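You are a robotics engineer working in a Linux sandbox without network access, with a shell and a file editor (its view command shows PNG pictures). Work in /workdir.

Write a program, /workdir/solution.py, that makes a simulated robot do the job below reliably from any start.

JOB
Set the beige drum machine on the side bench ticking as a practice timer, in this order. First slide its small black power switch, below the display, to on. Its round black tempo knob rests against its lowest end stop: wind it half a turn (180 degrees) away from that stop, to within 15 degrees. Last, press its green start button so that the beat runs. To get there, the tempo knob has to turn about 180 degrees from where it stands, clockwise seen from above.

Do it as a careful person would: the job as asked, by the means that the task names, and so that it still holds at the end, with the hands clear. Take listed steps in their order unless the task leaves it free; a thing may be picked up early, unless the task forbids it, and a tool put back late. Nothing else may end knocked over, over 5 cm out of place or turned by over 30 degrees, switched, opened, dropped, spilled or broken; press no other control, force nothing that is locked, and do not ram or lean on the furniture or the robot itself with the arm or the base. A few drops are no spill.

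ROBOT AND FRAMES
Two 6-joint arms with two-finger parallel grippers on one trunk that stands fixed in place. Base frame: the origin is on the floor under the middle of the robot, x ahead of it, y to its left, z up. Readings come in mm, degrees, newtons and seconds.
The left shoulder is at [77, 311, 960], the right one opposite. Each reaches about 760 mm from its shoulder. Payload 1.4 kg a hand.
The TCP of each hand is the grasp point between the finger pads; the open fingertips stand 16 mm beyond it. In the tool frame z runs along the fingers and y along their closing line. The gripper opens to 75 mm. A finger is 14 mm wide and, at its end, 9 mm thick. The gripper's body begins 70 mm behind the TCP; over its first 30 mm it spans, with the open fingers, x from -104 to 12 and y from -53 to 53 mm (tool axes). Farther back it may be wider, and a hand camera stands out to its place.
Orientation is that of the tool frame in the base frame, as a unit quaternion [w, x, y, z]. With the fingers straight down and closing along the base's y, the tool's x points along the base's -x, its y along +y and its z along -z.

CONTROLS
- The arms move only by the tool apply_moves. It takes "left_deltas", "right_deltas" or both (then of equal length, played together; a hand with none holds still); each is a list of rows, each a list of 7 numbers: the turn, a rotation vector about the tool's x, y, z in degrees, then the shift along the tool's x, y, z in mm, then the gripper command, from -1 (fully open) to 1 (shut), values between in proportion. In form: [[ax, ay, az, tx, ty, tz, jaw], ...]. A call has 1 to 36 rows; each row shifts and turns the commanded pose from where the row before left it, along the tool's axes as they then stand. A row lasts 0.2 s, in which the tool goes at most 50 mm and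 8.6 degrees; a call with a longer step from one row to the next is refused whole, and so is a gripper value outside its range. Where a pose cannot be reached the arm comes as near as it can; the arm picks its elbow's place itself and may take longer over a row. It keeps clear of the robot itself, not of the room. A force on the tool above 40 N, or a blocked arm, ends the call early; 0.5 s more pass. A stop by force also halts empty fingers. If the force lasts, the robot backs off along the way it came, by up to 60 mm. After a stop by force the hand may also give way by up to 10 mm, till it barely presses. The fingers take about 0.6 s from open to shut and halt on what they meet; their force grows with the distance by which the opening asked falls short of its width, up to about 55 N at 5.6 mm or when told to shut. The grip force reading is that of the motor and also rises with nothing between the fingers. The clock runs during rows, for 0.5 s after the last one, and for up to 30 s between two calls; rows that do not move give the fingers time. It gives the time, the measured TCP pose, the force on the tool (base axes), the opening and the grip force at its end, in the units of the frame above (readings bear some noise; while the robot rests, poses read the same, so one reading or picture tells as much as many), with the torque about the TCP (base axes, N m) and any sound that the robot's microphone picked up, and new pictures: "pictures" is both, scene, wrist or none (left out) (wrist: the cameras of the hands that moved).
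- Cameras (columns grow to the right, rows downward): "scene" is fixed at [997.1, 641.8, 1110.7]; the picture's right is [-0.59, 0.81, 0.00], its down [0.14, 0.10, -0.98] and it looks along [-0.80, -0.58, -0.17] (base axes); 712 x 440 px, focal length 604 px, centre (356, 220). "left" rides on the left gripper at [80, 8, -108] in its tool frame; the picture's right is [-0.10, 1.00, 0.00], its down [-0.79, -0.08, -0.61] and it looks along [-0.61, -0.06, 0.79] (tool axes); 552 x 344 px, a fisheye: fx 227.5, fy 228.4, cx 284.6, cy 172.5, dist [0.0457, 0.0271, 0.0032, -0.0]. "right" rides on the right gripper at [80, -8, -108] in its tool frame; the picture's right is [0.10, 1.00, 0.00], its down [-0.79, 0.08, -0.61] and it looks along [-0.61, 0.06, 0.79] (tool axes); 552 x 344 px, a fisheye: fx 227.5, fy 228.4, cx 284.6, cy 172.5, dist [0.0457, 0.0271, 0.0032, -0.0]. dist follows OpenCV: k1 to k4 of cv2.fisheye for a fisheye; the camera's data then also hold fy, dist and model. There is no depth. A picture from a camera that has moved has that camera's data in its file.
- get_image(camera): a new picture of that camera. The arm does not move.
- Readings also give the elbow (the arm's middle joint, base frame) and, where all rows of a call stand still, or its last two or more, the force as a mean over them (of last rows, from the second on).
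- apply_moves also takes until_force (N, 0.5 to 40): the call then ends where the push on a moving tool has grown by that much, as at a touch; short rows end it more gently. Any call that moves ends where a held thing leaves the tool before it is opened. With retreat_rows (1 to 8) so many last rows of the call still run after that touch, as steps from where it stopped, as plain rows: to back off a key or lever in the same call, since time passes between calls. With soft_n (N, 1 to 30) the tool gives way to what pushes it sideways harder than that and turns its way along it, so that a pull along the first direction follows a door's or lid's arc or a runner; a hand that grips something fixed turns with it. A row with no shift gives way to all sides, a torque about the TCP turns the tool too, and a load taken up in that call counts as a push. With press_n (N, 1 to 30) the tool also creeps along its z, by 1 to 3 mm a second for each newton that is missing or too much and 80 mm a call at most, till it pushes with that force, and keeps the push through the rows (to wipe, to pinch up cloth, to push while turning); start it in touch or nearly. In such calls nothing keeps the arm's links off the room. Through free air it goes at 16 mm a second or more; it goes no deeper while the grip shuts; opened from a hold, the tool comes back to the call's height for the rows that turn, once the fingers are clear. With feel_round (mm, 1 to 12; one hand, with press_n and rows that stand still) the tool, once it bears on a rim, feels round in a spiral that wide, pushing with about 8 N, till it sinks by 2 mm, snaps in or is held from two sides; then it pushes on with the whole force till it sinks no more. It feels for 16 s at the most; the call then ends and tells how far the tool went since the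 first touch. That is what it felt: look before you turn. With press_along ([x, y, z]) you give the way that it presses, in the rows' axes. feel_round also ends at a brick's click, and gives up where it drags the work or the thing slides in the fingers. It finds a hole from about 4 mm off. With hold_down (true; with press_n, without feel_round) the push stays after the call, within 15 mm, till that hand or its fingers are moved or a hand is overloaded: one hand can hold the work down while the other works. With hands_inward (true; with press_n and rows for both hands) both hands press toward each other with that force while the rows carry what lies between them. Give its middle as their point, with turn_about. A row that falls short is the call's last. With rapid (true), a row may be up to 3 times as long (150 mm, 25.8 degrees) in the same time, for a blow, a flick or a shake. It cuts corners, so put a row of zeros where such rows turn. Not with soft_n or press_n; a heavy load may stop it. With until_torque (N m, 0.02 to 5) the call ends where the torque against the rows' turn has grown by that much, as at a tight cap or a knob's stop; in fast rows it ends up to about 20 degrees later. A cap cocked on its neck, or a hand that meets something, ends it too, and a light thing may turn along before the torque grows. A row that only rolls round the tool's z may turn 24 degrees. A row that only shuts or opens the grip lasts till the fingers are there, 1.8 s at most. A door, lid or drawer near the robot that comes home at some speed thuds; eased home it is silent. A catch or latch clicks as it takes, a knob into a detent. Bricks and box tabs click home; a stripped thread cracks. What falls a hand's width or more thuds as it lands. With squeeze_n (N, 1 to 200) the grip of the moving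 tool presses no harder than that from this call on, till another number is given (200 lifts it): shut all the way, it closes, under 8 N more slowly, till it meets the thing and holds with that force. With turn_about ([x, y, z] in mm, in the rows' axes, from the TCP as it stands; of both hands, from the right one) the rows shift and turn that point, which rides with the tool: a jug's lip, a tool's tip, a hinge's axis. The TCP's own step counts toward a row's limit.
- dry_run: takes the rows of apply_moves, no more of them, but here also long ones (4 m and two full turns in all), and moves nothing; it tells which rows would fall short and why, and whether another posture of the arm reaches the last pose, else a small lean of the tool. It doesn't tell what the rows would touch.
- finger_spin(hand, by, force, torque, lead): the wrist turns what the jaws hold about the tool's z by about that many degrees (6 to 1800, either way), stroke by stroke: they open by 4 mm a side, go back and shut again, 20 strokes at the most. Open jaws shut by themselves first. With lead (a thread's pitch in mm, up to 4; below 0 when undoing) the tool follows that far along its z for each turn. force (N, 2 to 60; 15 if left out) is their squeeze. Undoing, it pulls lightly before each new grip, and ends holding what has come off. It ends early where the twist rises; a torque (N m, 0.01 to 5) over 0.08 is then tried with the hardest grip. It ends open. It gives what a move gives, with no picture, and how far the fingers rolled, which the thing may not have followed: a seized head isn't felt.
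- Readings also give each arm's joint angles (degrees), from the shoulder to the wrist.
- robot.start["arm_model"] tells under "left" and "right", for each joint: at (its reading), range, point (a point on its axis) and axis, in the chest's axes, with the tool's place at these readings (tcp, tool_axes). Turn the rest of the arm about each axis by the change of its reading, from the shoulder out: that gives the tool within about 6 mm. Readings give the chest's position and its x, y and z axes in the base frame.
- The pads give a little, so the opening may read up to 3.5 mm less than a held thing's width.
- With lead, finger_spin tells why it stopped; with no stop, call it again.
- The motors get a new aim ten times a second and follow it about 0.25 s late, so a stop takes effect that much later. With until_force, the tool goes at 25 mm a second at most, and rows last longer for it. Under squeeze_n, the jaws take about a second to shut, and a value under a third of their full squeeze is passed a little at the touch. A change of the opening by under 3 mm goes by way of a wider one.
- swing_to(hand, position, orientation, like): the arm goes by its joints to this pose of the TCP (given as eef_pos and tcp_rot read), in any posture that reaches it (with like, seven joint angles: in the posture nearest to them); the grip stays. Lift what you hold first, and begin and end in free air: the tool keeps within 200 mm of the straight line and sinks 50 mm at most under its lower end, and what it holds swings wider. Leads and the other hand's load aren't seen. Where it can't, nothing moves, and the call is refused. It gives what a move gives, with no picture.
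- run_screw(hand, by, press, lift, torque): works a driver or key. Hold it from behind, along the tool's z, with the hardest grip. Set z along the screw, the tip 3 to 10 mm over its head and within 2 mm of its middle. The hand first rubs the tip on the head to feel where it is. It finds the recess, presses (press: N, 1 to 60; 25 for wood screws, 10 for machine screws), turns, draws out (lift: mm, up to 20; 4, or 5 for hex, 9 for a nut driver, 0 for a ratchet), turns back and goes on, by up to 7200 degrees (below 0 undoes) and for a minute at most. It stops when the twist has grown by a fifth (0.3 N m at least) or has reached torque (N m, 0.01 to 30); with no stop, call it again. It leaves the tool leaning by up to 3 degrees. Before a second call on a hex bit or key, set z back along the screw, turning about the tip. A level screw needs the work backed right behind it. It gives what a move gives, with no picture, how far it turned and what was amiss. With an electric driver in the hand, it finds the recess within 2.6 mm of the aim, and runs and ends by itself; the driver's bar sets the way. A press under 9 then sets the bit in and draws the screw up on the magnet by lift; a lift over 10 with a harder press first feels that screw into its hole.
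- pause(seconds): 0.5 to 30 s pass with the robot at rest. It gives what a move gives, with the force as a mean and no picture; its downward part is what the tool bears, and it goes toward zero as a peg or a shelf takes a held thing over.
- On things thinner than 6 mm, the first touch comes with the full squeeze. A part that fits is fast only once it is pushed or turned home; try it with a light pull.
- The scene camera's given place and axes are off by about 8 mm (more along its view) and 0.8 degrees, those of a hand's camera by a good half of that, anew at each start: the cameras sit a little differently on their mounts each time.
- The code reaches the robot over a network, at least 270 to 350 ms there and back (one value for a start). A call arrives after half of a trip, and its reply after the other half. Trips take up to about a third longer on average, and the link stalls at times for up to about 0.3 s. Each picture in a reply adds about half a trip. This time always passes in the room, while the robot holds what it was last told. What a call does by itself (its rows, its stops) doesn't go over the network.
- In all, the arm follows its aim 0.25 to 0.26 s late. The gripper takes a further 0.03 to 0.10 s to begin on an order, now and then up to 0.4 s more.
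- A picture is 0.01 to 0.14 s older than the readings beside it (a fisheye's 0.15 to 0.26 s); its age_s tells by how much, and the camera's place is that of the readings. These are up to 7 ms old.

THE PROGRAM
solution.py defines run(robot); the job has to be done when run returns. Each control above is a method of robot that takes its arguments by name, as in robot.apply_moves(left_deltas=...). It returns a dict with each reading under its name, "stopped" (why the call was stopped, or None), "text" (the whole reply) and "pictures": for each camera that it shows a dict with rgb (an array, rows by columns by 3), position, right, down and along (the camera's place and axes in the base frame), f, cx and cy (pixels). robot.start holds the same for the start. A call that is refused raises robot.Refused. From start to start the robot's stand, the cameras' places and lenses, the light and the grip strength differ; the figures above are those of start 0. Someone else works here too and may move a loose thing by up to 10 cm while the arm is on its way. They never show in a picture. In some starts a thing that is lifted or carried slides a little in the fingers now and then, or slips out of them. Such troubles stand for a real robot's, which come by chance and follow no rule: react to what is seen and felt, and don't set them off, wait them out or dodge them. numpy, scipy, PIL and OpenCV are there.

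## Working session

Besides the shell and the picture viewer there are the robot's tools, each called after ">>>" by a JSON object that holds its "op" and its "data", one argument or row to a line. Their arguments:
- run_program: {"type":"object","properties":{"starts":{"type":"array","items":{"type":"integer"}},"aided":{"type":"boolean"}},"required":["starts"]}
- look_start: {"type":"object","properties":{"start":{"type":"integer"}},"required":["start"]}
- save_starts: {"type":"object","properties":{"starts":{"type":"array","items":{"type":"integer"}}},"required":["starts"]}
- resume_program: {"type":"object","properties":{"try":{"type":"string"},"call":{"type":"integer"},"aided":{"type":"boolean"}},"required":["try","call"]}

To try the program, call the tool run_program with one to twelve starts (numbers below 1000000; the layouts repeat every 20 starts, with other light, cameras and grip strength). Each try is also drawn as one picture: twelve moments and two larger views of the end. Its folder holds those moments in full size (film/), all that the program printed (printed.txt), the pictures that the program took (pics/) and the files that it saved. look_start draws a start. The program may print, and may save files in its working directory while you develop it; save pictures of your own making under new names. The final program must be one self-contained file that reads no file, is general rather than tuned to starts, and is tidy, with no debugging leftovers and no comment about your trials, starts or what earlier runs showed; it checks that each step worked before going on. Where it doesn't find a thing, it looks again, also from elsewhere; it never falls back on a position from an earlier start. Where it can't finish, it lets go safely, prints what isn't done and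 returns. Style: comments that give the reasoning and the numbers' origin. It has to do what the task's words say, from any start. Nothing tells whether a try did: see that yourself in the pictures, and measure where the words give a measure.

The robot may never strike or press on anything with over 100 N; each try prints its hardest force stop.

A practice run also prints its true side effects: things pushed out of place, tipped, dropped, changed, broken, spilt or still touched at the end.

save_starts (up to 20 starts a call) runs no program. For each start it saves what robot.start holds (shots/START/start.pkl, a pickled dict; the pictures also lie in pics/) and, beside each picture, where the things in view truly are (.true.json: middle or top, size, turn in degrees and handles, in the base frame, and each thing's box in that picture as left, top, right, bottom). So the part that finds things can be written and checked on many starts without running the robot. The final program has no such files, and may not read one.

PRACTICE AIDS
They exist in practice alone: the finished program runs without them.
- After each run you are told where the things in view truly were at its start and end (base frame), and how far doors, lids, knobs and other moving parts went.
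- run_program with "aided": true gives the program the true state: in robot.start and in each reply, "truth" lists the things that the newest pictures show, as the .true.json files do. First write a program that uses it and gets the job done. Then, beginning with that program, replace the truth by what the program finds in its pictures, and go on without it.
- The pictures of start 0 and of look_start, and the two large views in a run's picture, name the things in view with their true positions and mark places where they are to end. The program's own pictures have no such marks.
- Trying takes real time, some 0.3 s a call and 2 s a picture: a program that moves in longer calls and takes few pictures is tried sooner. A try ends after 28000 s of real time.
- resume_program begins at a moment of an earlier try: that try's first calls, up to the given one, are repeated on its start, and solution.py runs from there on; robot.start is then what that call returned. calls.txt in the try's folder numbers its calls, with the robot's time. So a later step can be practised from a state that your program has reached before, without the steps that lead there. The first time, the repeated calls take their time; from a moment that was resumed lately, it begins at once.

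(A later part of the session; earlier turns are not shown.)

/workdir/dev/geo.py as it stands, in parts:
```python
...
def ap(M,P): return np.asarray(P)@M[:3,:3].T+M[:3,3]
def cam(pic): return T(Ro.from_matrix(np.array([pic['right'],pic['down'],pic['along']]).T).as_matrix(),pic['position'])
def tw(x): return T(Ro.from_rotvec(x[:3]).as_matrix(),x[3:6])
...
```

```bash
mkdir -p /workdir/src; cd /workdir; cat > src/p1.py <<'E'
"""Switch the drum machine on, wind its tempo knob half a turn, start the beat.

The controls are smaller than the error of the arms' readings, so every move
is steered by a hand camera: it sees the panel and its own fingers at once,
which gives the fingertips' place on the panel without the readings.
Lengths are in mm and angles in degrees; a pose is a 4 x 4 matrix.
"""
import cv2
import numpy as np
from scipy.ndimage import gaussian_filter1d, map_coordinates
from scipy.optimize import least_squares
from scipy.spatial.transform import Rotation

# The machine's shape, measured from pictures. Panel frame: the origin is the
# middle of the top face, x runs to the player's right, y away from the player
# and z up. Boxes are (x, y, half width, half depth, height), round parts
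# (x, y, radius, height).
PADS = [(x, -36.0, 18.8, 17.9, 3.0) for x in (-69.0, -23.0, 23.0, 69.0)]
DISPLAY = (-44.8, 35.8, 38.9, 9.5, 0.2)
SWITCH = (-78.0, 4.0, 4.35, 3.3, 5.0)  # at OFF
SWITCH_TRAVEL = 11.0  # along +x to ON
KNOB = (42.0, 35.6, 8.5, 12.3)
BUTTON = (80.0, 33.9, 7.85, 2.3)
FACE = (99.0, 64.3)  # half width between the wooden cheeks, half depth

# A finger's outline as its camera sees it, measured from pictures, in tool
# axes with y counted outward from the pad; both lines start at the tip.
FINGER_BACK = np.array([[5.5, 2.6, 16.0], [5.3, 7.5, -11.0], [5.6, 24.6, -53.0]])
FINGER_PAD = np.array([[-5.6, 0.3, 16.0], [-11.0, -0.65, 6.8], [-57.0, 2.8, -40.1]])
FINGER_END = np.array([5.0, 1.3, 16.0])
FULL_OPENING = 75.0


class Unfinished(Exception):
    """A step cannot be done, or cannot be shown to have worked."""


# ---------------------------------------------------------------- geometry

inv = np.linalg.inv


def pose(rotation, position):
    matrix = np.eye(4)
    matrix[:3, :3], matrix[:3, 3] = rotation, position
    return matrix


def turn(axis, degrees):
    return Rotation.from_euler(axis, degrees, degrees=True).as_matrix()


def nudge(x):
    """The pose of a rotation vector x[:3] and a shift x[3:6]."""
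    return pose(Rotation.from_rotvec(x[:3], degrees=True).as_matrix(), x[3:6])


def rotvec(rotation):
    return Rotation.from_matrix(rotation).as_rotvec(degrees=True)


def apply(matrix, points):
    return np.asarray(points) @ matrix[:3, :3].T + matrix[:3, 3]


def wrap(degrees):
    return (degrees + 180.0) % 360.0 - 180.0


def camera_pose(picture):
    axes = np.array([picture["right"], picture["down"], picture["along"]]).T
    return pose(Rotation.from_matrix(axes).as_matrix(), picture["position"])


def project(picture, view, points):
    """Pixels of points; view is the pose of their frame in the camera's."""
    p = apply(view, points)
    radius = np.hypot(p[..., 0], p[..., 1]) + 1e-9
    angle = np.arctan2(radius, p[..., 2])
    if picture.get("model") == "fisheye":
        spread = angle * np.polyval([*picture["dist"][::-1], 1.0], angle**2)
    else:
        spread = np.tan(np.minimum(angle, 1.5))  # behind the lens: far outside
    focal = [picture["f"], picture.get("fy", picture["f"])]
    return p[..., :2] * (spread / radius)[..., None] * focal + [picture["cx"], picture["cy"]]


def sample(image, pixels, outside=np.nan):
    return map_coordinates(image, [pixels[..., 1], pixels[..., 0]], order=1, cval=outside)


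def brightness(picture):
    return picture["rgb"].astype(np.float32) @ np.float32([0.3, 0.5, 0.2])


# ------------------------------------------------- fitting outlines to edges
# An outline is (points, tangents, outward); every part is dark inside and
# brighter outward.


def outline_in_picture(picture, view, outline):
    """An outline's pixels and their unit normals toward the bright side."""
    points, tangents, outward = outline
    pixels = project(picture, view, points)
    along = project(picture, view, points + 0.5 * tangents) - pixels
    out = project(picture, view, points + 0.5 * outward) - pixels
    normals = along[:, ::-1] * [1, -1]
    normals *= np.sign((normals * out).sum(1, keepdims=True))
    return pixels, normals / (np.linalg.norm(normals, axis=1, keepdims=True) + 1e-9)


def find_edges(image, pixels, normals, reach):
    """The dark-to-bright step within reach px of each pixel, and if it is clear."""
    steps = np.arange(-reach - 2, reach + 2.01, 0.25)
    line = pixels[:, None] + steps[:, None] * normals[:, None]
    across = (normals[:, ::-1] * [1, -1])[:, None]
    profile = np.mean([sample(image, line + k * across) for k in (-0.7, 0, 0.7)], axis=0)
    clear = np.isfinite(profile).all(1)
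    profile = np.nan_to_num(profile)
    slope = gaussian_filter1d(profile, 2.4, axis=1, order=1, mode="nearest")
    # Of two like steps, the nearer one is the likelier.
    favoured = slope * np.exp(-0.5 * (steps / (1.2 * reach)) ** 2)
    row, k = np.arange(len(pixels)), favoured[:, 8:-8].argmax(1) + 8
    before, peak, after = slope[row, k - 1], slope[row, k], slope[row, k + 1]
    vertex = 0.5 * (before - after) / np.minimum(before - 2 * peak + after, -1e-9)
    offset = steps[k] + 0.25 * np.clip(vertex, -2, 2)
    # A true edge is half as bright again outside; shadows are softer than
    # that, and the fisheye's black rim is darker than any part.
    dark, bright = profile[row, k - 7], profile[row, k + 7]
    clear &= (bright > 1.45 * dark + 4) & (dark > 3)
    return pixels + offset[:, None] * normals, clear


def fit_outline(picture, image, view, outline_at, reaches, turn_cost=0.0):
    """Refine a view; give it with the count and share of points on an edge."""
    first = view
    for reach in reaches:
        outline = outline_at(view)
        edges, clear = find_edges(image, *outline_in_picture(picture, view, outline), reach)
        if clear.sum() < 20:
            return view, 0, 0.0
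        normals = outline_in_picture(picture, view, outline)[1][clear]
        points, edges = outline[0][clear], edges[clear]

        def misfit(x):
            # x[6] is the blur's shift of all edges toward their dark side.
            moved = view @ nudge(x)
            gaps = ((project(picture, moved, points) - edges) * normals).sum(1) + x[6]
            return np.r_[gaps, turn_cost * rotvec(moved[:3, :3] @ first[:3, :3].T), 2 * x[6]]

        fit = least_squares(misfit, np.zeros(7), loss="cauchy", f_scale=reach / 6, max_nfev=15)
        view = view @ nudge(fit.x)
    hits = int((np.abs(fit.fun[:-4]) < 0.7).sum())
    return view, hits, hits / len(clear)


# ---------------------------------------------------------------- the panel


def box_rim(x, y, half_x, half_y):
    """Points round a rectangle, 3 mm short of its corners, with their normals."""
    for n, reach, half in (((1, 0), half_x, half_y), ((0, 1), half_y, half_x)):
        for side in (np.array(n), -np.array(n)):
            for s in np.linspace(3 - half, half - 3, int(half // 2)):
                yield (x, y) + reach * side + s * side[::-1], side


def round_rim(x, y, radius):
    for angle in np.radians(np.arange(0, 360, 18)):
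        normal = np.array([np.cos(angle), np.sin(angle)])
        yield (x, y) + radius * normal, normal


def panel_edges():
    """Rows (x, y, normal x, normal y, foot, top) of the panel's fixed edges."""
    rows = [(*p, *n, 0, box[4]) for box in PADS + [DISPLAY] for p, n in box_rim(*box[:4])]
    rows += [(*p, *n, 0, part[3]) for part in (KNOB, BUTTON) for p, n in round_rim(*part[:3])]
    # The face's own rim is rounded, so it shows a little below the top.
    rows += [(x, FACE[1], 0, -1, -0.6, -0.6) for x in np.linspace(-90, 90, 19)]
    rows += [(s * FACE[0], y, -s, 0, -0.9, -0.9) for s in (-1, 1) for y in np.linspace(-55, 55, 12)]
    return np.array(rows)


def panel_sketch():
    """The panel from above at CELL mm a pixel: beige is 1, dark parts are 0."""
    x, y = np.meshgrid(np.arange(-107.5, 108), np.arange(-61.5, 62))
    light = np.abs(x) < FACE[0]
    for box in PADS + [DISPLAY]:
        light &= (np.abs(x - box[0]) > box[2]) | (np.abs(y - box[1]) > box[3])
    for part in (KNOB, BUTTON):
        light &= np.hypot(x - part[0], y - part[1]) > part[2]
    return cv2.resize(np.float32(light), None, fx=1 / CELL, fy=1 / CELL, interpolation=cv2.INTER_AREA)


CELL = 4.0  # half the gap between two pads
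PANEL_EDGES = panel_edges()
PANEL_SKETCH = panel_sketch()


def fit_panel(picture, view, hidden=None):
    """Refine the panel's view; None if too little of it lies on edges."""
    image = brightness(picture)
    free = np.float32(image > 3) if hidden is None else np.float32((image > 3) & ~hidden)
    place, normal, foot, top = np.hsplit(PANEL_EDGES, [2, 4, 5])
    outward = np.c_[normal, np.zeros(len(normal))]

    def outline_at(view):
        # A raised part is outlined by its foot on the side that faces the
        # camera and by its top on the other.
        facing = ((inv(view)[:2, 3] - place) * normal).sum(1, keepdims=True) > 0
        points = np.c_[place, np.where(facing, foot, top)]
        seen = sample(free, project(picture, view, points), 0.0) > 0.99
        return points[seen], np.cross([0, 0, 1], outward[seen]), outward[seen]

    view, hits, share = fit_outline(picture, image, view, outline_at, (12, 8, 5, 3, 2, 2))
    fit_panel.last = hits, share
    return view if hits >= 80 and share >= 0.55 else None


def search_panel(picture, hidden=None):
    """The panel's view, wherever it lies level before the robot; or None."""
    camera = camera_pose(picture)
    base = inv(camera)
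    size, centre = 240, np.array([500.0, 0.0])  # a square that holds both arms' reach
    middle = (size - 1) / 2
    grid = centre + CELL * (np.dstack(np.meshgrid(range(size), range(size))) - middle)
    # A faint grain keeps blank regions from matching by chance.
    grain = np.float32(np.random.default_rng(0).normal(0, 4, (size, size)))
    sketch_middle = (np.array(PANEL_SKETCH.shape[::-1]) - 1) / 2
    image, matches = brightness(picture), []
    # The match bears a tenth in scale and five degrees in heading.
    for drop in np.geomspace(60, 900, 34):
        z = camera[2, 3] - drop
        if not 650 < z < 920:  # bench heights below the shoulders
            continue
        soft = cv2.GaussianBlur(image, (0, 0), min(3.0, picture["f"] / drop))
        above = sample(soft, project(picture, base, np.dstack([grid, np.full((size, size), z)])), 0.0)
        for heading in range(0, 360, 8):
            spin = cv2.getRotationMatrix2D((middle, middle), heading, 1)
            turned = cv2.warpAffine(above, spin, (size, size)) + grain
            _, score, _, corner = cv2.minMaxLoc(cv2.matchTemplate(turned, PANEL_SKETCH, cv2.TM_CCOEFF_NORMED))
            offset = turn("z", heading) @ [*CELL * (corner + sketch_middle - middle), z]
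            matches.append((score, pose(turn("z", heading), offset + [*centre, 0])))
    matches.sort(key=lambda match: -match[0])
    for k, (score, panel) in enumerate(matches[:8]):
        view = fit_panel(picture, base @ panel, hidden)
        search_panel.last = k, score
        if view is not None:
            return view
    return None


# -------------------------------------------------------------- the fingers


def finger_outline():
    """The outline of both fully open fingers, in tool axes."""
    rows = []
    for line, counts, out in ((FINGER_BACK, (10, 12), 1), (FINGER_PAD, (5, 14), -1)):
        for a, b, count in zip(line, line[1:], counts):
            tangent = (b - a) / np.linalg.norm(b - a)
            rows += [(a + s * (b - a), tangent, (0, out, 0)) for s in np.linspace(0.15, 0.9, count)]
    rows += [(FINGER_END, (0, 1, 0), (0, 0, 1))] * 2  # alone in fixing the length, so it counts twice
    rows = np.array(rows, float)
    rows[:, 0, 1] += FULL_OPENING / 2
    return tuple(np.concatenate([rows, rows * [1, -1, 1]]).swapaxes(0, 1))


def fit_fingers(pictures, nominal):
    """The tool's true view from its own camera, or None.

    The fingers stand still in these pictures while the room behind them
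    changes, so the mean shows them alone. Red less blue sets the grey fingers
    off from the wood as well as from the panel.
    """
    warmth = [np.maximum(p["rgb"] @ np.float32([1, 0, -0.7]), 0) + 4 for p in pictures]
    image, picture, outline = np.mean(warmth, axis=0), pictures[-1], finger_outline()
    # The mount may be off by some 4 mm each way: try shifts of up to three times that.
    span = np.arange(-12, 12.1, 1.5)
    shifts = np.stack(np.meshgrid(span, span, span), -1).reshape(-1, 3)
    pixels = project(picture, nominal, outline[0] + shifts[:, None])
    step = 2 * outline_in_picture(picture, nominal, outline)[1]
    soft = cv2.GaussianBlur(np.log(image), (0, 0), 1.0)
    contrast = sample(soft, pixels + step, 0.0) - sample(soft, pixels - step, 0.0)
    shift = shifts[np.clip(contrast, -0.1, 0.5).mean(1).argmax()]
    # The mount's turn is within half a degree, so a degree costs a pixel.
    view, hits, share = fit_outline(picture, image, nominal @ pose(np.eye(3), shift), lambda _: outline, (4, 3, 2), 1.0)
    fit_fingers.last = hits, share
    return view if share >= 0.4 else None


def behind_fingers(picture, view, opening):
    """Mask of the pixels that the fingers hide, with 3 px to spare."""
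    mask = np.zeros(picture["rgb"].shape[:2], np.uint8)
    corners = np.vstack([FINGER_BACK, FINGER_PAD[::-1]]) + [0, opening / 2, 0]
    for side in (1, -1):
        cv2.fillPoly(mask, [np.int32(project(picture, view, corners * [1, side, 1]).round())], 1)
    return cv2.dilate(mask, np.ones((7, 7), np.uint8)) > 0
E
cat > dev/t1.py <<'E'
import sys,pickle,time,json
sys.path.insert(0,'src')
from p1 import *
np.set_printoptions(precision=1,suppress=True,linewidth=200)
def tcp(r,h):
    q=r[h+'_tcp_rot']; return pose(Rotation.from_quat([*q[1:],q[0]]).as_matrix(),r[h+'_eef_pos'])
def do(name,r):
    for c,p in r['pictures'].items():
        t=time.time(); hid=None; fs=''
        if c!='scene':
            nom=inv(camera_pose(p))@tcp(r,c)
            if r[c+'_gripper_width']>73:
                v=fit_fingers([p],nom); fs=(fit_fingers.last, None if v is None else (inv(nom)@v)[:3,3])
                if v is not None: hid=behind_fingers(p,v,75)
        v=search_panel(p,hid)
        B=None if v is None else camera_pose(p)@v
        print(name,c,'%.1fs'%(time.time()-t),'k %d ncc %.2f'%search_panel.last,'hits %d %.2f'%fit_panel.last,'NONE' if v is None else (B[:3,3],rotvec(B[:3,:3]@turn('z',90))),fs,flush=True)
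if sys.argv[1]=='s':
    for s in range(20): do(s,pickle.load(open(f'shots/{s}/start.pkl','rb')))
else:
    for run in ['003_start1','004_start6','004_start7','004_start8']:
        for i,r in enumerate(pickle.load(open(f'runs/{run}/log.pkl','rb'))):
            if i: do((run,i),r)
E
export OMP_NUM_THREADS=1 OPENBLAS_NUM_THREADS=1; python dev/t1.py s > /tmp/a.txt 2>&1 & python dev/t1.py r > /tmp/b.txt 2>&1; wait; sed 's/array//g' /tmp/a.txt /tmp/b.txt
```

```text
0 scene 2.6s k 0 ncc 0.67 hits 209 0.79 (([496.4,  -4.2, 778.6]), ([ 0.3,  1.1, -0.4])) 
0 right 4.5s k 2 ncc 0.53 hits 98 0.84 (([1178.6, -376.5,  380.7]), ([ 58.9,  14.1, 166.5])) ((71, 0.8255813953488372), ([-2. ,  1. , -0.2]))
0 left 3.0s k 0 ncc 0.76 hits 224 0.85 (([511.7, -12.8, 800.6]), ([-1.5,  0.1, -0.2])) ((66, 0.7674418604651163), ([ 0.2, -5.4, -1.2]))
1 scene 3.0s k 0 ncc 0.69 hits 157 0.77 (([407.7,   2.3, 776. ]), ([0.3, 0.2, 0.5])) 
1 right 3.0s k 0 ncc 0.79 hits 232 0.97 (([418.1,  10.4, 786.4]), ([ 1.1, -1.1,  1.7])) ((75, 0.872093023255814), ([-7.2, -1. ,  4.1]))
1 left 2.9s k 0 ncc 0.64 hits 225 0.98 (([428. ,   2.7, 788.1]), ([-1.2,  0.9,  6.3])) ((71, 0.8255813953488372), ([-2.8, -3.6, -0.2]))
2 scene 1.4s k 0 ncc 0.80 hits 258 0.98 (([464.7,   8.3, 783.4]), ([0.4, 0.3, 0.3])) 
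2 right 4.3s k 3 ncc 0.53 hits 185 0.96 (([448.1,  20.5, 794.7]), ([2.6, 2.1, 1.4])) ((69, 0.8023255813953488), ([-1.5,  2.3, -9.6]))
2 left 2.9s k 0 ncc 0.79 hits 221 0.83 (([481.2,   3.6, 794.4]), ([-0.7,  0. ,  1.4])) ((75, 0.872093023255814), ([-5.5,  1.6, -1.1]))
3 scene 1.4s k 0 ncc 0.80 hits 251 0.95 (([510.2,  -0.2, 786.5]), ([ 0. , -0. ,  0.1])) 
3 right 2.6s k 0 ncc 0.58 hits 173 0.96 (([499.9, -12.9, 769.3]), ([-1.1,  2.1, -0. ])) ((70, 0.813953488372093), ([ 4.4, -1.8,  7.9]))
3 left 3.1s k 0 ncc 0.76 hits 204 0.78 (([517.9,  11. , 771.4]), ([0.5, 2.9, 2.5])) ((62, 0.7209302325581395), ([ 4.7,  2.6, -0.9]))
4 scene 2.4s k 0 ncc 0.65 hits 222 0.84 (([410.8,  -7.1, 792.4]), ([-0.4, -0.1, -0.3])) 
4 right 2.7s k 0 ncc 0.75 hits 239 0.95 (([391.5,   9.8, 790.8]), ([0.9, 1.6, 4.2])) ((78, 0.9069767441860465), ([ 4.3, -0. , -5.3]))
4 left 2.8s k 0 ncc 0.79 hits 239 0.99 (([413.2,   2.6, 790.3]), ([-1.2,  1.2,  2. ])) ((69, 0.8023255813953488), ([-1.7,  5.2, -4.7]))
5 scene 2.3s k 0 ncc 0.72 hits 261 0.98 (([445.2,   4.1, 789.6]), ([-0.2,  1.3,  0. ])) 
5 right 2.8s k 0 ncc 0.63 hits 188 0.95 (([463.2, -33.5, 770.4]), ([-4.8,  2. , -1.3])) ((73, 0.8488372093023255), ([-0.7,  2. ,  2.7]))
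5 left 2.6s k 0 ncc 0.54 hits 206 0.97 (([463.4, -24.6, 802. ]), ([-3.5, -0.1, -0.2])) ((72, 0.8372093023255814), ([-3.3, -1.4, -4.3]))
6 scene 2.2s k 0 ncc 0.75 hits 147 0.67 (([508.2,   0.1, 790.1]), ([-0. ,  0.3, -0.1])) 
6 right 2.8s k 0 ncc 0.56 hits 152 0.95 (([506.5,  -4.2, 794.6]), ([0.2, 0.2, 0.3])) ((67, 0.7790697674418605), ([ 4.3, -4.2, -5.7]))
6 left 2.7s k 0 ncc 0.57 hits 219 0.83 (([706.1, 193.4, 915.1]), ([ 34.9,   2.3, 168.3])) ((64, 0.7441860465116279), ([ 0.1,  3.6, -1.6]))
7 scene 1.7s k 0 ncc 0.74 hits 236 0.89 (([415. ,  -1.4, 796.3]), ([-0.6,  0.5,  0. ])) 
7 right 2.7s k 0 ncc 0.56 hits 197 0.97 (([396.1, -30.9, 781.3]), ([-1.8,  3.8, -4. ])) ((65, 0.7558139534883721), ([10.1, -2.9, -8.5]))
7 left 2.9s k 0 ncc 0.76 hits 215 0.81 (([407.9,  11. , 767.3]), ([1.3, 4.2, 1.6])) ((73, 0.8488372093023255), ([-0.6,  5.2, -3.6]))
8 scene 2.0s k 0 ncc 0.66 hits 205 0.81 (([454.7,   0.2, 794.6]), ([-1. ,  0. , -0.6])) 
8 right 3.9s k 1 ncc 0.52 hits 172 1.00 (([4147.6,  -28.4, -407.3]), ([ 9.6, 20.1, 50.5])) ((78, 0.9069767441860465), ([ 1. ,  0.9, -2.8]))
8 left 3.0s k 0 ncc 0.71 hits 208 0.78 (([464., -18., 796.]), ([-2.1,  2. ,  0.2])) ((79, 0.9186046511627907), ([-5.5, -4.5,  0.3]))
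9 scene 3.2s k 0 ncc 0.64 hits 182 0.69 (([521.1,   3.2, 786. ]), ([0.2, 0.7, 0.1])) 
9 right 3.2s k 0 ncc 0.53 hits 199 0.75 (([ 4004.3,  -679. , -1678. ]), ([41.8, 25.8, 13.2])) ((77, 0.8953488372093024), ([ 1. , -2.1, -2.7]))
9 left 2.7s k 0 ncc 0.78 hits 219 0.83 (([516.2,   9.6, 771.9]), ([1.3, 0.3, 0.5])) ((67, 0.7790697674418605), ([-3.1, -0.1,  2.7]))
10 scene 2.1s k 0 ncc 0.66 hits 236 0.89 (([416.8,  -8.7, 797.3]), ([-0.6,  0.8,  0.5])) 
10 right 2.7s k 0 ncc 0.57 hits 180 0.95 (([408.1,  21.5, 797.1]), ([ 1.3, -2.4,  4.4])) ((70, 0.813953488372093), ([ 3.9, -3.4,  0.1]))
10 left 2.7s k 0 ncc 0.76 hits 220 0.83 (([443.6,  33.3, 757.4]), ([3.3, 0.2, 4. ])) ((83, 0.9651162790697675), ([-4. ,  3.3,  2.6]))
11 scene 1.9s k 0 ncc 0.66 hits 221 0.84 (([453.2,   1.4, 796.7]), ([-0.5,  0.7, -1. ])) 
11 right 3.1s k 1 ncc 0.52 hits 168 0.95 (([461.1,   9.4, 800.4]), ([ 0.3, -1.6,  1.6])) ((70, 0.813953488372093), ([ 3.8, -3. , -6. ]))
11 left 2.7s k 0 ncc 0.74 hits 212 0.80 (([455.2,  -3.8, 770.7]), ([ 1.2,  0.6, -1.3])) ((72, 0.8372093023255814), ([-5.7, -5.2,  3.3]))
12 scene 2.3s k 0 ncc 0.64 hits 209 0.80 (([505.2,  14.4, 785.5]), ([ 0.1, -0.3, -1.1])) 
12 right 2.8s k 0 ncc 0.53 hits 234 0.88 (([1296.4, -351.7,  268.5]), ([23.1, 35.7, 79.7])) ((77, 0.8953488372093024), ([ 6. , -2.3, -4.5]))
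12 left 2.8s k 0 ncc 0.70 hits 210 0.79 (([488.8, -18.8, 789.9]), ([-2. ,  4.5,  0.1])) ((69, 0.8023255813953488), ([ 8.6, -1.7, -4.6]))
13 scene 2.0s k 0 ncc 0.73 hits 215 0.81 (([411.3, -11.9, 787.8]), ([-0.1,  0.2, -0.1])) 
13 right 2.7s k 0 ncc 0.60 hits 227 0.97 (([413.2,  -0.9, 783.3]), ([ 0.7,  0.6, -2.1])) ((64, 0.7441860465116279), ([ 2.3, -1. ,  3.3]))
13 left 2.5s k 0 ncc 0.72 hits 206 0.78 (([407. ,   5.1, 765.6]), ([ 2.2,  0.6, -0.1])) ((69, 0.8023255813953488), ([ 0.5, -5.6,  0.2]))
14 scene 2.1s k 0 ncc 0.72 hits 251 0.95 (([463. ,  -0.2, 786.5]), ([-0.2,  0.7,  0.2])) 
14 right 2.5s k 0 ncc 0.63 hits 221 1.00 (([451.5, -35.5, 770.1]), ([-3.3,  4.5, -3.3])) ((76, 0.8837209302325582), ([-0.8,  0.7, -5.2]))
14 left 2.3s k 0 ncc 0.57 hits 203 0.97 (([457.4, -17.3, 793.6]), ([-2.2,  1. , -0.4])) ((69, 0.8023255813953488), ([-0.9, -4.2, -3.9]))
15 scene 1.5s k 0 ncc 0.70 hits 244 0.96 (([524.1,   5.4, 783.7]), ([0.9, 0.8, 0.6])) 
15 right 2.6s k 1 ncc 0.53 hits 158 0.96 (([501.1,  11. , 779.6]), ([0.4, 1.4, 1.7])) ((77, 0.8953488372093024), ([0.2, 1.1, 3.4]))
15 left 3.7s k 2 ncc 0.55 hits 175 0.66 (([827. , 123.1, 851.8]), ([ -31.6,    7.7, -150.4])) ((79, 0.9186046511627907), ([-3.4, -2.4, -0.3]))
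16 scene 1.1s k 0 ncc 0.71 hits 228 0.86 (([411.2,  -1.4, 798.8]), ([ 0.3,  0.3, -0.5])) 
16 right 1.3s k 0 ncc 0.59 hits 192 0.98 (([427.4,  12.2, 787.3]), ([ 1.6, -1.9, -0.2])) ((70, 0.813953488372093), ([-8.3,  0.5, 10. ]))
16 left 1.4s k 0 ncc 0.52 hits 243 0.96 (([1343. ,  325. ,  576.5]), ([ 3.3, 24.7, 15.4])) ((76, 0.8837209302325582), ([ 4.1,  5.5, -7.2]))
17 scene 0.8s k 0 ncc 0.77 hits 226 0.90 (([459. ,   9.3, 776. ]), ([ 0.6,  0.3, -0.5])) 
17 right 3.0s k 5 ncc 0.53 hits 140 0.61 (([ 857.2, -264.8,  789.6]), ([ -42.8,    0.7, -173. ])) ((74, 0.8604651162790697), ([0.6, 2.3, 6.9]))
17 left 1.3s k 0 ncc 0.78 hits 215 0.81 (([417.8,  -2.2, 780.4]), ([ 1.4, -1.1, -5.4])) ((65, 0.7558139534883721), ([ 4.4,  3.1, -3.4]))
18 scene 0.8s k 0 ncc 0.77 hits 236 0.91 (([462. , -14.1, 785.5]), ([-0.2,  0.5,  0.6])) 
18 right 1.5s k 0 ncc 0.56 hits 255 0.96 (([2422.1, -436.6,  222.6]), ([ -33.2,    3.1, -166.2])) ((66, 0.7674418604651163), ([ 3.2, -1.4, -1.7]))
18 left 1.3s k 0 ncc 0.72 hits 215 0.81 (([450.9,  13.2, 768.7]), ([ 2.6, -1.4, -1.3])) ((66, 0.7674418604651163), ([3.7, 1.1, 1.2]))
19 scene 3.3s k 7 ncc 0.54 hits 113 0.43 NONE 
19 right 1.3s k 0 ncc 0.56 hits 215 1.00 (([453. ,  -1.5, 788.4]), ([ 0.6,  2.6, -1.1])) ((71, 0.8255813953488372), ([ 1.1,  1.3, -6.1]))
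19 left 1.5s k 0 ncc 0.71 hits 208 0.78 (([445. , -16.3, 797.2]), ([-1.8,  2.3, -1.3])) ((65, 0.7558139534883721), ([ 1.8, -1.9, -4.4]))
('003_start1', 2) right 4.6s k 0 ncc 0.80 hits 258 0.97 (([418.9,   8. , 788. ]), ([ 0.8, -1.2,  1.6])) ((61, 0.7093023255813954), ([-6.7, -1. ,  4. ]))
('003_start1', 3) right 5.0s k 0 ncc 0.78 hits 263 0.99 (([418.7,   9.5, 788.2]), ([ 1.1, -1. ,  1.4])) ((66, 0.7674418604651163), ([-7.1, -1.1,  4.1]))
('003_start1', 4) right 4.7s k 0 ncc 0.71 hits 253 0.98 (([417.2,   9.2, 788.1]), ([ 1.2, -0.9,  1.5])) ((71, 0.8255813953488372), ([-7. , -0.8,  4.1]))
('003_start1', 5) right 9.0s k 7 ncc 0.53 hits 153 0.59 (([ 2859.7, -1790.2,   470.2]), ([-18.3,  53.5,  56.2])) ((74, 0.8604651162790697), ([-7.1, -1. ,  4.5]))
('003_start1', 6) right 4.6s k 0 ncc 0.65 hits 250 0.96 (([418.4,   5.3, 787.4]), ([ 0.9, -1.2,  1.3])) ((76, 0.8837209302325582), ([-7.2, -1. ,  4.4]))
('003_start1', 7) right 5.0s k 0 ncc 0.72 hits 262 1.00 (([417.3,   4.6, 783.3]), ([ 1.2, -1.1,  1.5])) ((75, 0.872093023255814), ([-6.9, -1.2,  4.2]))
('003_start1', 8) right 4.7s k 0 ncc 0.58 hits 222 0.98 (([417.8,   3.7, 782.5]), ([ 1.2, -1.1,  1.5])) ((78, 0.9069767441860465), ([-6.7, -1.1,  4.4]))
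('003_start1', 9) right 4.5s k 0 ncc 0.63 hits 239 1.00 (([416.1,   2.6, 781.4]), ([ 1.1, -0.9,  1.5])) ((80, 0.9302325581395349), ([-7. , -1.2,  4.6]))
('003_start1', 10) right 8.2s k 7 ncc 0.52 hits 75 0.29 NONE ((81, 0.9418604651162791), ([-7.2, -0.8,  4. ]))
('003_start1', 11) right 4.6s k 0 ncc 0.64 hits 186 0.95 (([411.4,  18.5, 784.1]), ([ 1.4, -2.5,  1.6])) ((62, 0.7209302325581395), ([-7.4, -0.9,  4.4]))
('003_start1', 12) right 5.2s k 1 ncc 0.62 hits 217 0.94 (([419. ,  10.2, 787.6]), ([ 0.8, -2. ,  1.2])) ((71, 0.8255813953488372), ([-7.3, -1. ,  4.4]))
('003_start1', 13) right 4.6s k 0 ncc 0.61 hits 193 0.98 (([414.2,   2.4, 787.2]), ([ 1.3, -0.7,  1.5])) ((75, 0.872093023255814), ([-6.9, -1.3,  4.1]))
('003_start1', 14) right 8.8s k 6 ncc 0.51 hits 256 0.97 (([  4602.5, -15325.4,  -4382.6]), ([18.8, -5.6, 52.2])) ((74, 0.8604651162790697), ([-7.1, -1.9,  4.1]))
('003_start1', 15) right 4.2s k 0 ncc 0.57 hits 202 0.96 (([416.1,  10.2, 789.4]), ([ 1.4, -0.8,  1.5])) ((73, 0.8488372093023255), ([-7. , -0.8,  4.3]))
('003_start1', 16) right 4.8s k 1 ncc 0.55 hits 225 0.85 (([416.2,  10.2, 789.3]), ([ 1.3, -0.8,  1.5])) 
('003_start1', 17) right 8.5s k 7 ncc 0.55 hits 229 0.86 (([416.2,  10.2, 789.4]), ([ 1.3, -0.9,  1.5])) 
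('003_start1', 18) right 4.1s k 0 ncc 0.60 hits 234 0.88 (([416.3,  10.2, 789.3]), ([ 1.3, -0.8,  1.5])) 
('003_start1', 19) right 4.7s k 1 ncc 0.57 hits 249 0.94 (([416.3,  10.2, 789.4]), ([ 1.3, -0.8,  1.5])) 
('003_start1', 22) left 4.1s k 0 ncc 0.70 hits 255 0.97 (([433.9,  -4.8, 794.8]), ([-2.6,  0.5,  5.9])) ((73, 0.8488372093023255), ([-2.5, -3.7, -0.1]))
('003_start1', 23) left 5.0s k 0 ncc 0.66 hits 259 0.98 (([413.2, -12.9, 788.4]), ([-3.4,  0.8,  5.7])) ((69, 0.8023255813953488), ([-2.7, -4. ,  0.5]))
('003_start1', 24) left 4.3s k 0 ncc 0.63 hits 233 0.95 (([421.4,  -7.5, 792.2]), ([-3.4,  0.6,  5.9])) ((72, 0.8372093023255814), ([-3., -4., -0.]))
('003_start1', 25) left 4.7s k 0 ncc 0.68 hits 239 0.99 (([421. ,  -6.6, 788.8]), ([-1.9,  0.7,  6.4])) ((74, 0.8604651162790697), ([-2.4, -3.8, -0.2]))
('003_start1', 26) left 3.7s k 0 ncc 0.72 hits 252 0.98 (([420.6,  -9.3, 787.8]), ([-1.3,  0.8,  6.5])) ((76, 0.8837209302325582), ([-2.6, -3.8,  0.2]))
('003_start1', 27) left 4.3s k 0 ncc 0.64 hits 142 0.87 (([412.1,  -8.6, 788.8]), ([-2. ,  1.6,  6. ])) ((68, 0.7906976744186046), ([-3.6, -2.8,  0.7]))
('003_start1', 28) left 4.0s k 2 ncc 0.60 hits 187 0.82 (([408.8,  -4.4, 788.7]), ([-1.1,  1.7,  5.9])) ((66, 0.7674418604651163), ([-3.5, -2.1,  0.5]))
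('003_start1', 29) left 2.4s k 1 ncc 0.57 hits 187 0.97 (([426.5,   0.5, 788.5]), ([-1.5, -0.5,  6.4])) ((82, 0.9534883720930233), ([-1.2, -3.7,  0.2]))
('003_start1', 30) scene 1.4s k 0 ncc 0.67 hits 141 0.69 (([408.3,   2.9, 776.4]), ([0.3, 0.2, 0.4])) 
('003_start1', 30) left 2.6s k 0 ncc 0.63 hits 233 0.97 (([422.1,  -7.2, 790.3]), ([-2.4,  0.6,  6.1])) ((76, 0.8837209302325582), ([-2.5, -3.9,  0.1]))
('003_start1', 31) scene 1.3s k 0 ncc 0.67 hits 140 0.69 (([409.1,   3.6, 776.9]), ([0.3, 0.1, 0.4])) 
('003_start1', 31) left 2.0s k 0 ncc 0.66 hits 241 0.91 (([422.3,  -7.2, 790.3]), ([-2.4,  0.7,  6.2])) 
('003_start1', 32) scene 1.3s k 0 ncc 0.68 hits 135 0.68 (([409.5,   3.9, 777.2]), ([0.3, 0.1, 0.4])) 
('003_start1', 32) left 2.2s k 0 ncc 0.66 hits 245 0.92 (([422. ,  -7.4, 790.3]), ([-2.4,  0.6,  6.1])) 
('003_start1', 33) scene 1.6s k 0 ncc 0.67 hits 147 0.71 (([408.2,   2.7, 776.3]), ([0.3, 0.2, 0.4])) 
('003_start1', 33) left 2.6s k 0 ncc 0.66 hits 245 0.92 (([422.1,  -7.4, 790.2]), ([-2.4,  0.6,  6.2])) 
('003_start1', 34) scene 1.5s k 0 ncc 0.69 hits 147 0.73 (([407.8,   2.4, 776. ]), ([0.3, 0.2, 0.5])) 
('003_start1', 34) left 2.0s k 0 ncc 0.66 hits 247 0.93 (([422.1,  -7.4, 790.2]), ([-2.4,  0.6,  6.1])) 
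('004_start6', 2) right 1.9s k 0 ncc 0.62 hits 223 0.96 (([508. ,  -6.6, 791.6]), ([-0.3,  0. , -0.3])) ((70, 0.813953488372093), ([ 4.2, -3.9, -6.6]))
('004_start6', 3) right 4.0s k 7 ncc 0.53 hits 67 0.41 NONE ((70, 0.813953488372093), ([ 4. , -3.8, -6.6]))
('004_start6', 4) right 2.9s k 3 ncc 0.53 hits 200 0.75 (([506.9,  -6.3, 790.3]), ([-0.3,  0.1, -0.2])) 
('004_start6', 5) right 2.0s k 0 ncc 0.66 hits 218 0.82 (([506.8,  -6.3, 790.1]), ([-0.3,  0.2, -0.2])) 
('004_start6', 6) right 2.0s k 0 ncc 0.73 hits 234 0.88 (([506.4,  -6.6, 790.3]), ([-0.3,  0.2, -0.2])) 
('004_start6', 7) right 2.0s k 0 ncc 0.73 hits 235 0.89 (([506.6,  -6.6, 790.2]), ([-0.3,  0.2, -0.2])) 
('004_start6', 8) right 2.2s k 0 ncc 0.63 hits 228 0.98 (([507.4,  -2.3, 792. ]), ([ 0.2, -0.1,  0.1])) ((73, 0.8488372093023255), ([ 4.5, -3.6, -6.9]))
('004_start6', 9) right 2.0s k 0 ncc 0.62 hits 225 0.97 (([507.2,  -2.1, 793. ]), ([ 0.2, -0.1,  0.1])) ((71, 0.8255813953488372), ([ 4.2, -3.5, -6.3]))
('004_start6', 59) right 2.2s k 0 ncc 0.63 hits 215 0.96 (([508. ,  -3.6, 791.6]), ([ 0.1, -0. , -0. ])) ((71, 0.8255813953488372), ([ 4.7, -3.7, -7. ]))
('004_start6', 60) left 1.9s k 0 ncc 0.65 hits 218 0.82 (([502.4,   6.8, 781. ]), ([ 3.3, -2.6, -2.9])) ((77, 0.8953488372093024), ([-0.4,  3.4, -1.4]))
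('004_start6', 61) left 2.2s k 0 ncc 0.67 hits 219 0.83 (([505. ,   1.1, 785.4]), ([ 2.2, -3.4, -3. ])) ((75, 0.872093023255814), ([-0.1,  3.7, -1.5]))
('004_start6', 62) left 2.0s k 0 ncc 0.66 hits 220 0.83 (([505.6,   0.6, 785.2]), ([ 2.2, -3.5, -3. ])) 
('004_start6', 63) left 2.0s k 0 ncc 0.67 hits 224 0.85 (([505.7,   0.9, 785.3]), ([ 2.2, -3.5, -2.9])) 
('004_start6', 64) left 2.0s k 0 ncc 0.66 hits 222 0.84 (([505.7,   1.2, 785.5]), ([ 2.2, -3.4, -2.9])) 
('004_start6', 65) left 2.0s k 0 ncc 0.67 hits 223 0.84 (([505.7,   1.2, 785.5]), ([ 2.2, -3.5, -2.9])) 
('004_start7', 2) right 1.9s k 0 ncc 0.75 hits 257 0.97 (([399.8, -15.3, 782. ]), ([ 0. ,  4.2, -3.7])) ((62, 0.7209302325581395), ([10.3, -3.2, -9.1]))
('004_start7', 3) right 2.2s k 0 ncc 0.74 hits 234 0.88 (([404.6,  -9.6, 786.3]), ([ 0.8,  4.4, -3.6])) ((58, 0.6744186046511628), ([10.4, -2.9, -8.8]))
('004_start7', 4) right 2.0s k 0 ncc 0.74 hits 236 0.89 (([404.8, -10.1, 786.5]), ([ 0.8,  4.5, -3.6])) 
('004_start7', 5) right 2.0s k 0 ncc 0.74 hits 239 0.90 (([405. ,  -9.9, 786.4]), ([ 0.7,  4.4, -3.7])) 
('004_start7', 6) right 2.0s k 0 ncc 0.75 hits 233 0.88 (([404.9,  -9.8, 786.2]), ([ 0.7,  4.4, -3.6])) 
('004_start7', 7) right 2.0s k 0 ncc 0.74 hits 233 0.88 (([404.6,  -9.7, 786. ]), ([ 0.7,  4.5, -3.6])) 
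('004_start7', 8) right 2.4s k 0 ncc 0.55 hits 209 1.00 (([397.9, -13.1, 787.4]), ([-0.1,  4.4, -3.4])) ((72, 0.8372093023255814), ([10.1, -3. , -8.7]))
('004_start7', 9) right 2.3s k 0 ncc 0.57 hits 212 0.98 (([399.4, -13.3, 787.1]), ([-0.1,  4.4, -3.4])) ((80, 0.9302325581395349), ([10.6, -3. , -8.5]))
('004_start7', 59) right 2.4s k 0 ncc 0.57 hits 215 0.99 (([399.9, -14.7, 788.2]), ([-0.2,  4.4, -3.7])) ((80, 0.9302325581395349), ([10.4, -2.9, -8.7]))
('004_start7', 60) left 2.0s k 0 ncc 0.76 hits 224 0.85 (([417.9,  11.3, 773.3]), ([1.6, 3.1, 2.4])) ((77, 0.8953488372093024), ([-0.9,  5.3, -3.4]))
('004_start7', 61) left 2.2s k 0 ncc 0.70 hits 218 0.83 (([419.3,  12. , 774.7]), ([2.1, 2.5, 2.5])) ((75, 0.872093023255814), ([-0.9,  5. , -3.3]))
('004_start7', 62) left 2.0s k 0 ncc 0.70 hits 217 0.82 (([419.6,  11.7, 774.8]), ([2.1, 2.4, 2.5])) 
('004_start7', 63) left 2.0s k 0 ncc 0.70 hits 219 0.83 (([419.5,  11.7, 774.9]), ([2.1, 2.4, 2.5])) 
('004_start7', 64) left 2.3s k 0 ncc 0.70 hits 216 0.82 (([419.4,  12.1, 775. ]), ([2.1, 2.4, 2.5])) 
('004_start7', 65) left 2.0s k 0 ncc 0.70 hits 218 0.82 (([419.2,  11.8, 775. ]), ([2.1, 2.4, 2.5])) 
('004_start8', 2) right 2.0s k 0 ncc 0.60 hits 250 0.99 (([459.8,   7.7, 797.4]), ([ 3.8,  1.3, -1.7])) ((71, 0.8255813953488372), ([ 1.4,  1. , -2.8]))
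('004_start8', 3) right 2.2s k 0 ncc 0.62 hits 223 0.92 (([462.6,   4.8, 801.4]), ([ 3.7,  0.8, -1.5])) ((77, 0.8953488372093024), ([ 1.2,  1.1, -2.6]))
('004_start8', 4) right 2.0s k 0 ncc 0.66 hits 238 0.90 (([462.6,   5. , 801.3]), ([ 3.7,  0.9, -1.5])) 
('004_start8', 5) right 2.3s k 0 ncc 0.69 hits 241 0.91 (([462.8,   4.5, 801.5]), ([ 3.7,  0.9, -1.6])) 
('004_start8', 6) right 2.4s k 0 ncc 0.70 hits 241 0.91 (([462.6,   4.6, 801.5]), ([ 3.7,  0.9, -1.5])) 
('004_start8', 7) right 2.1s k 0 ncc 0.69 hits 242 0.91 (([463. ,   4.5, 801.6]), ([ 3.8,  0.9, -1.6])) 
('004_start8', 8) right 2.2s k 0 ncc 0.60 hits 235 0.98 (([456.4,   8.1, 793.4]), ([ 3.8,  1.6, -1.3])) ((77, 0.8953488372093024), ([ 1. ,  1. , -2.9]))
('004_start8', 9) right 2.3s k 1 ncc 0.58 hits 236 0.99 (([456.8,   6.5, 793.2]), ([ 3.9,  1.6, -1.3])) ((79, 0.9186046511627907), ([ 1. ,  0.7, -2.6]))
('004_start8', 59) right 2.4s k 0 ncc 0.61 hits 238 1.00 (([457.8,   5.9, 793.9]), ([ 3.9,  1.5, -1.6])) ((78, 0.9069767441860465), ([ 1.6,  0.7, -2.7]))
('004_start8', 60) left 1.8s k 0 ncc 0.69 hits 211 0.80 (([458.8, -10.2, 786.3]), ([-1.3,  2.9, -0.4])) ((71, 0.8255813953488372), ([-5.4, -4.3,  0.1]))
('004_start8', 61) left 2.2s k 0 ncc 0.68 hits 210 0.79 (([459.8,  -7.1, 783.8]), ([-0.8,  3.1, -0.5])) ((77, 0.8953488372093024), ([-5.3, -4.7, -0.1]))
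('004_start8', 62) left 2.8s k 0 ncc 0.69 hits 213 0.80 (([459.5,  -6.6, 783.8]), ([-0.8,  3.1, -0.5])) 
('004_start8', 63) left 2.2s k 0 ncc 0.69 hits 211 0.80 (([459.5,  -6.8, 783.9]), ([-0.8,  3.2, -0.4])) 
('004_start8', 64) left 2.4s k 0 ncc 0.68 hits 212 0.80 (([459.7,  -6.8, 783.9]), ([-0.9,  3.2, -0.5])) 
('004_start8', 65) left 2.0s k 0 ncc 0.68 hits 211 0.80 (([459.8,  -6.7, 783.9]), ([-0.8,  3.1, -0.4])) 
```

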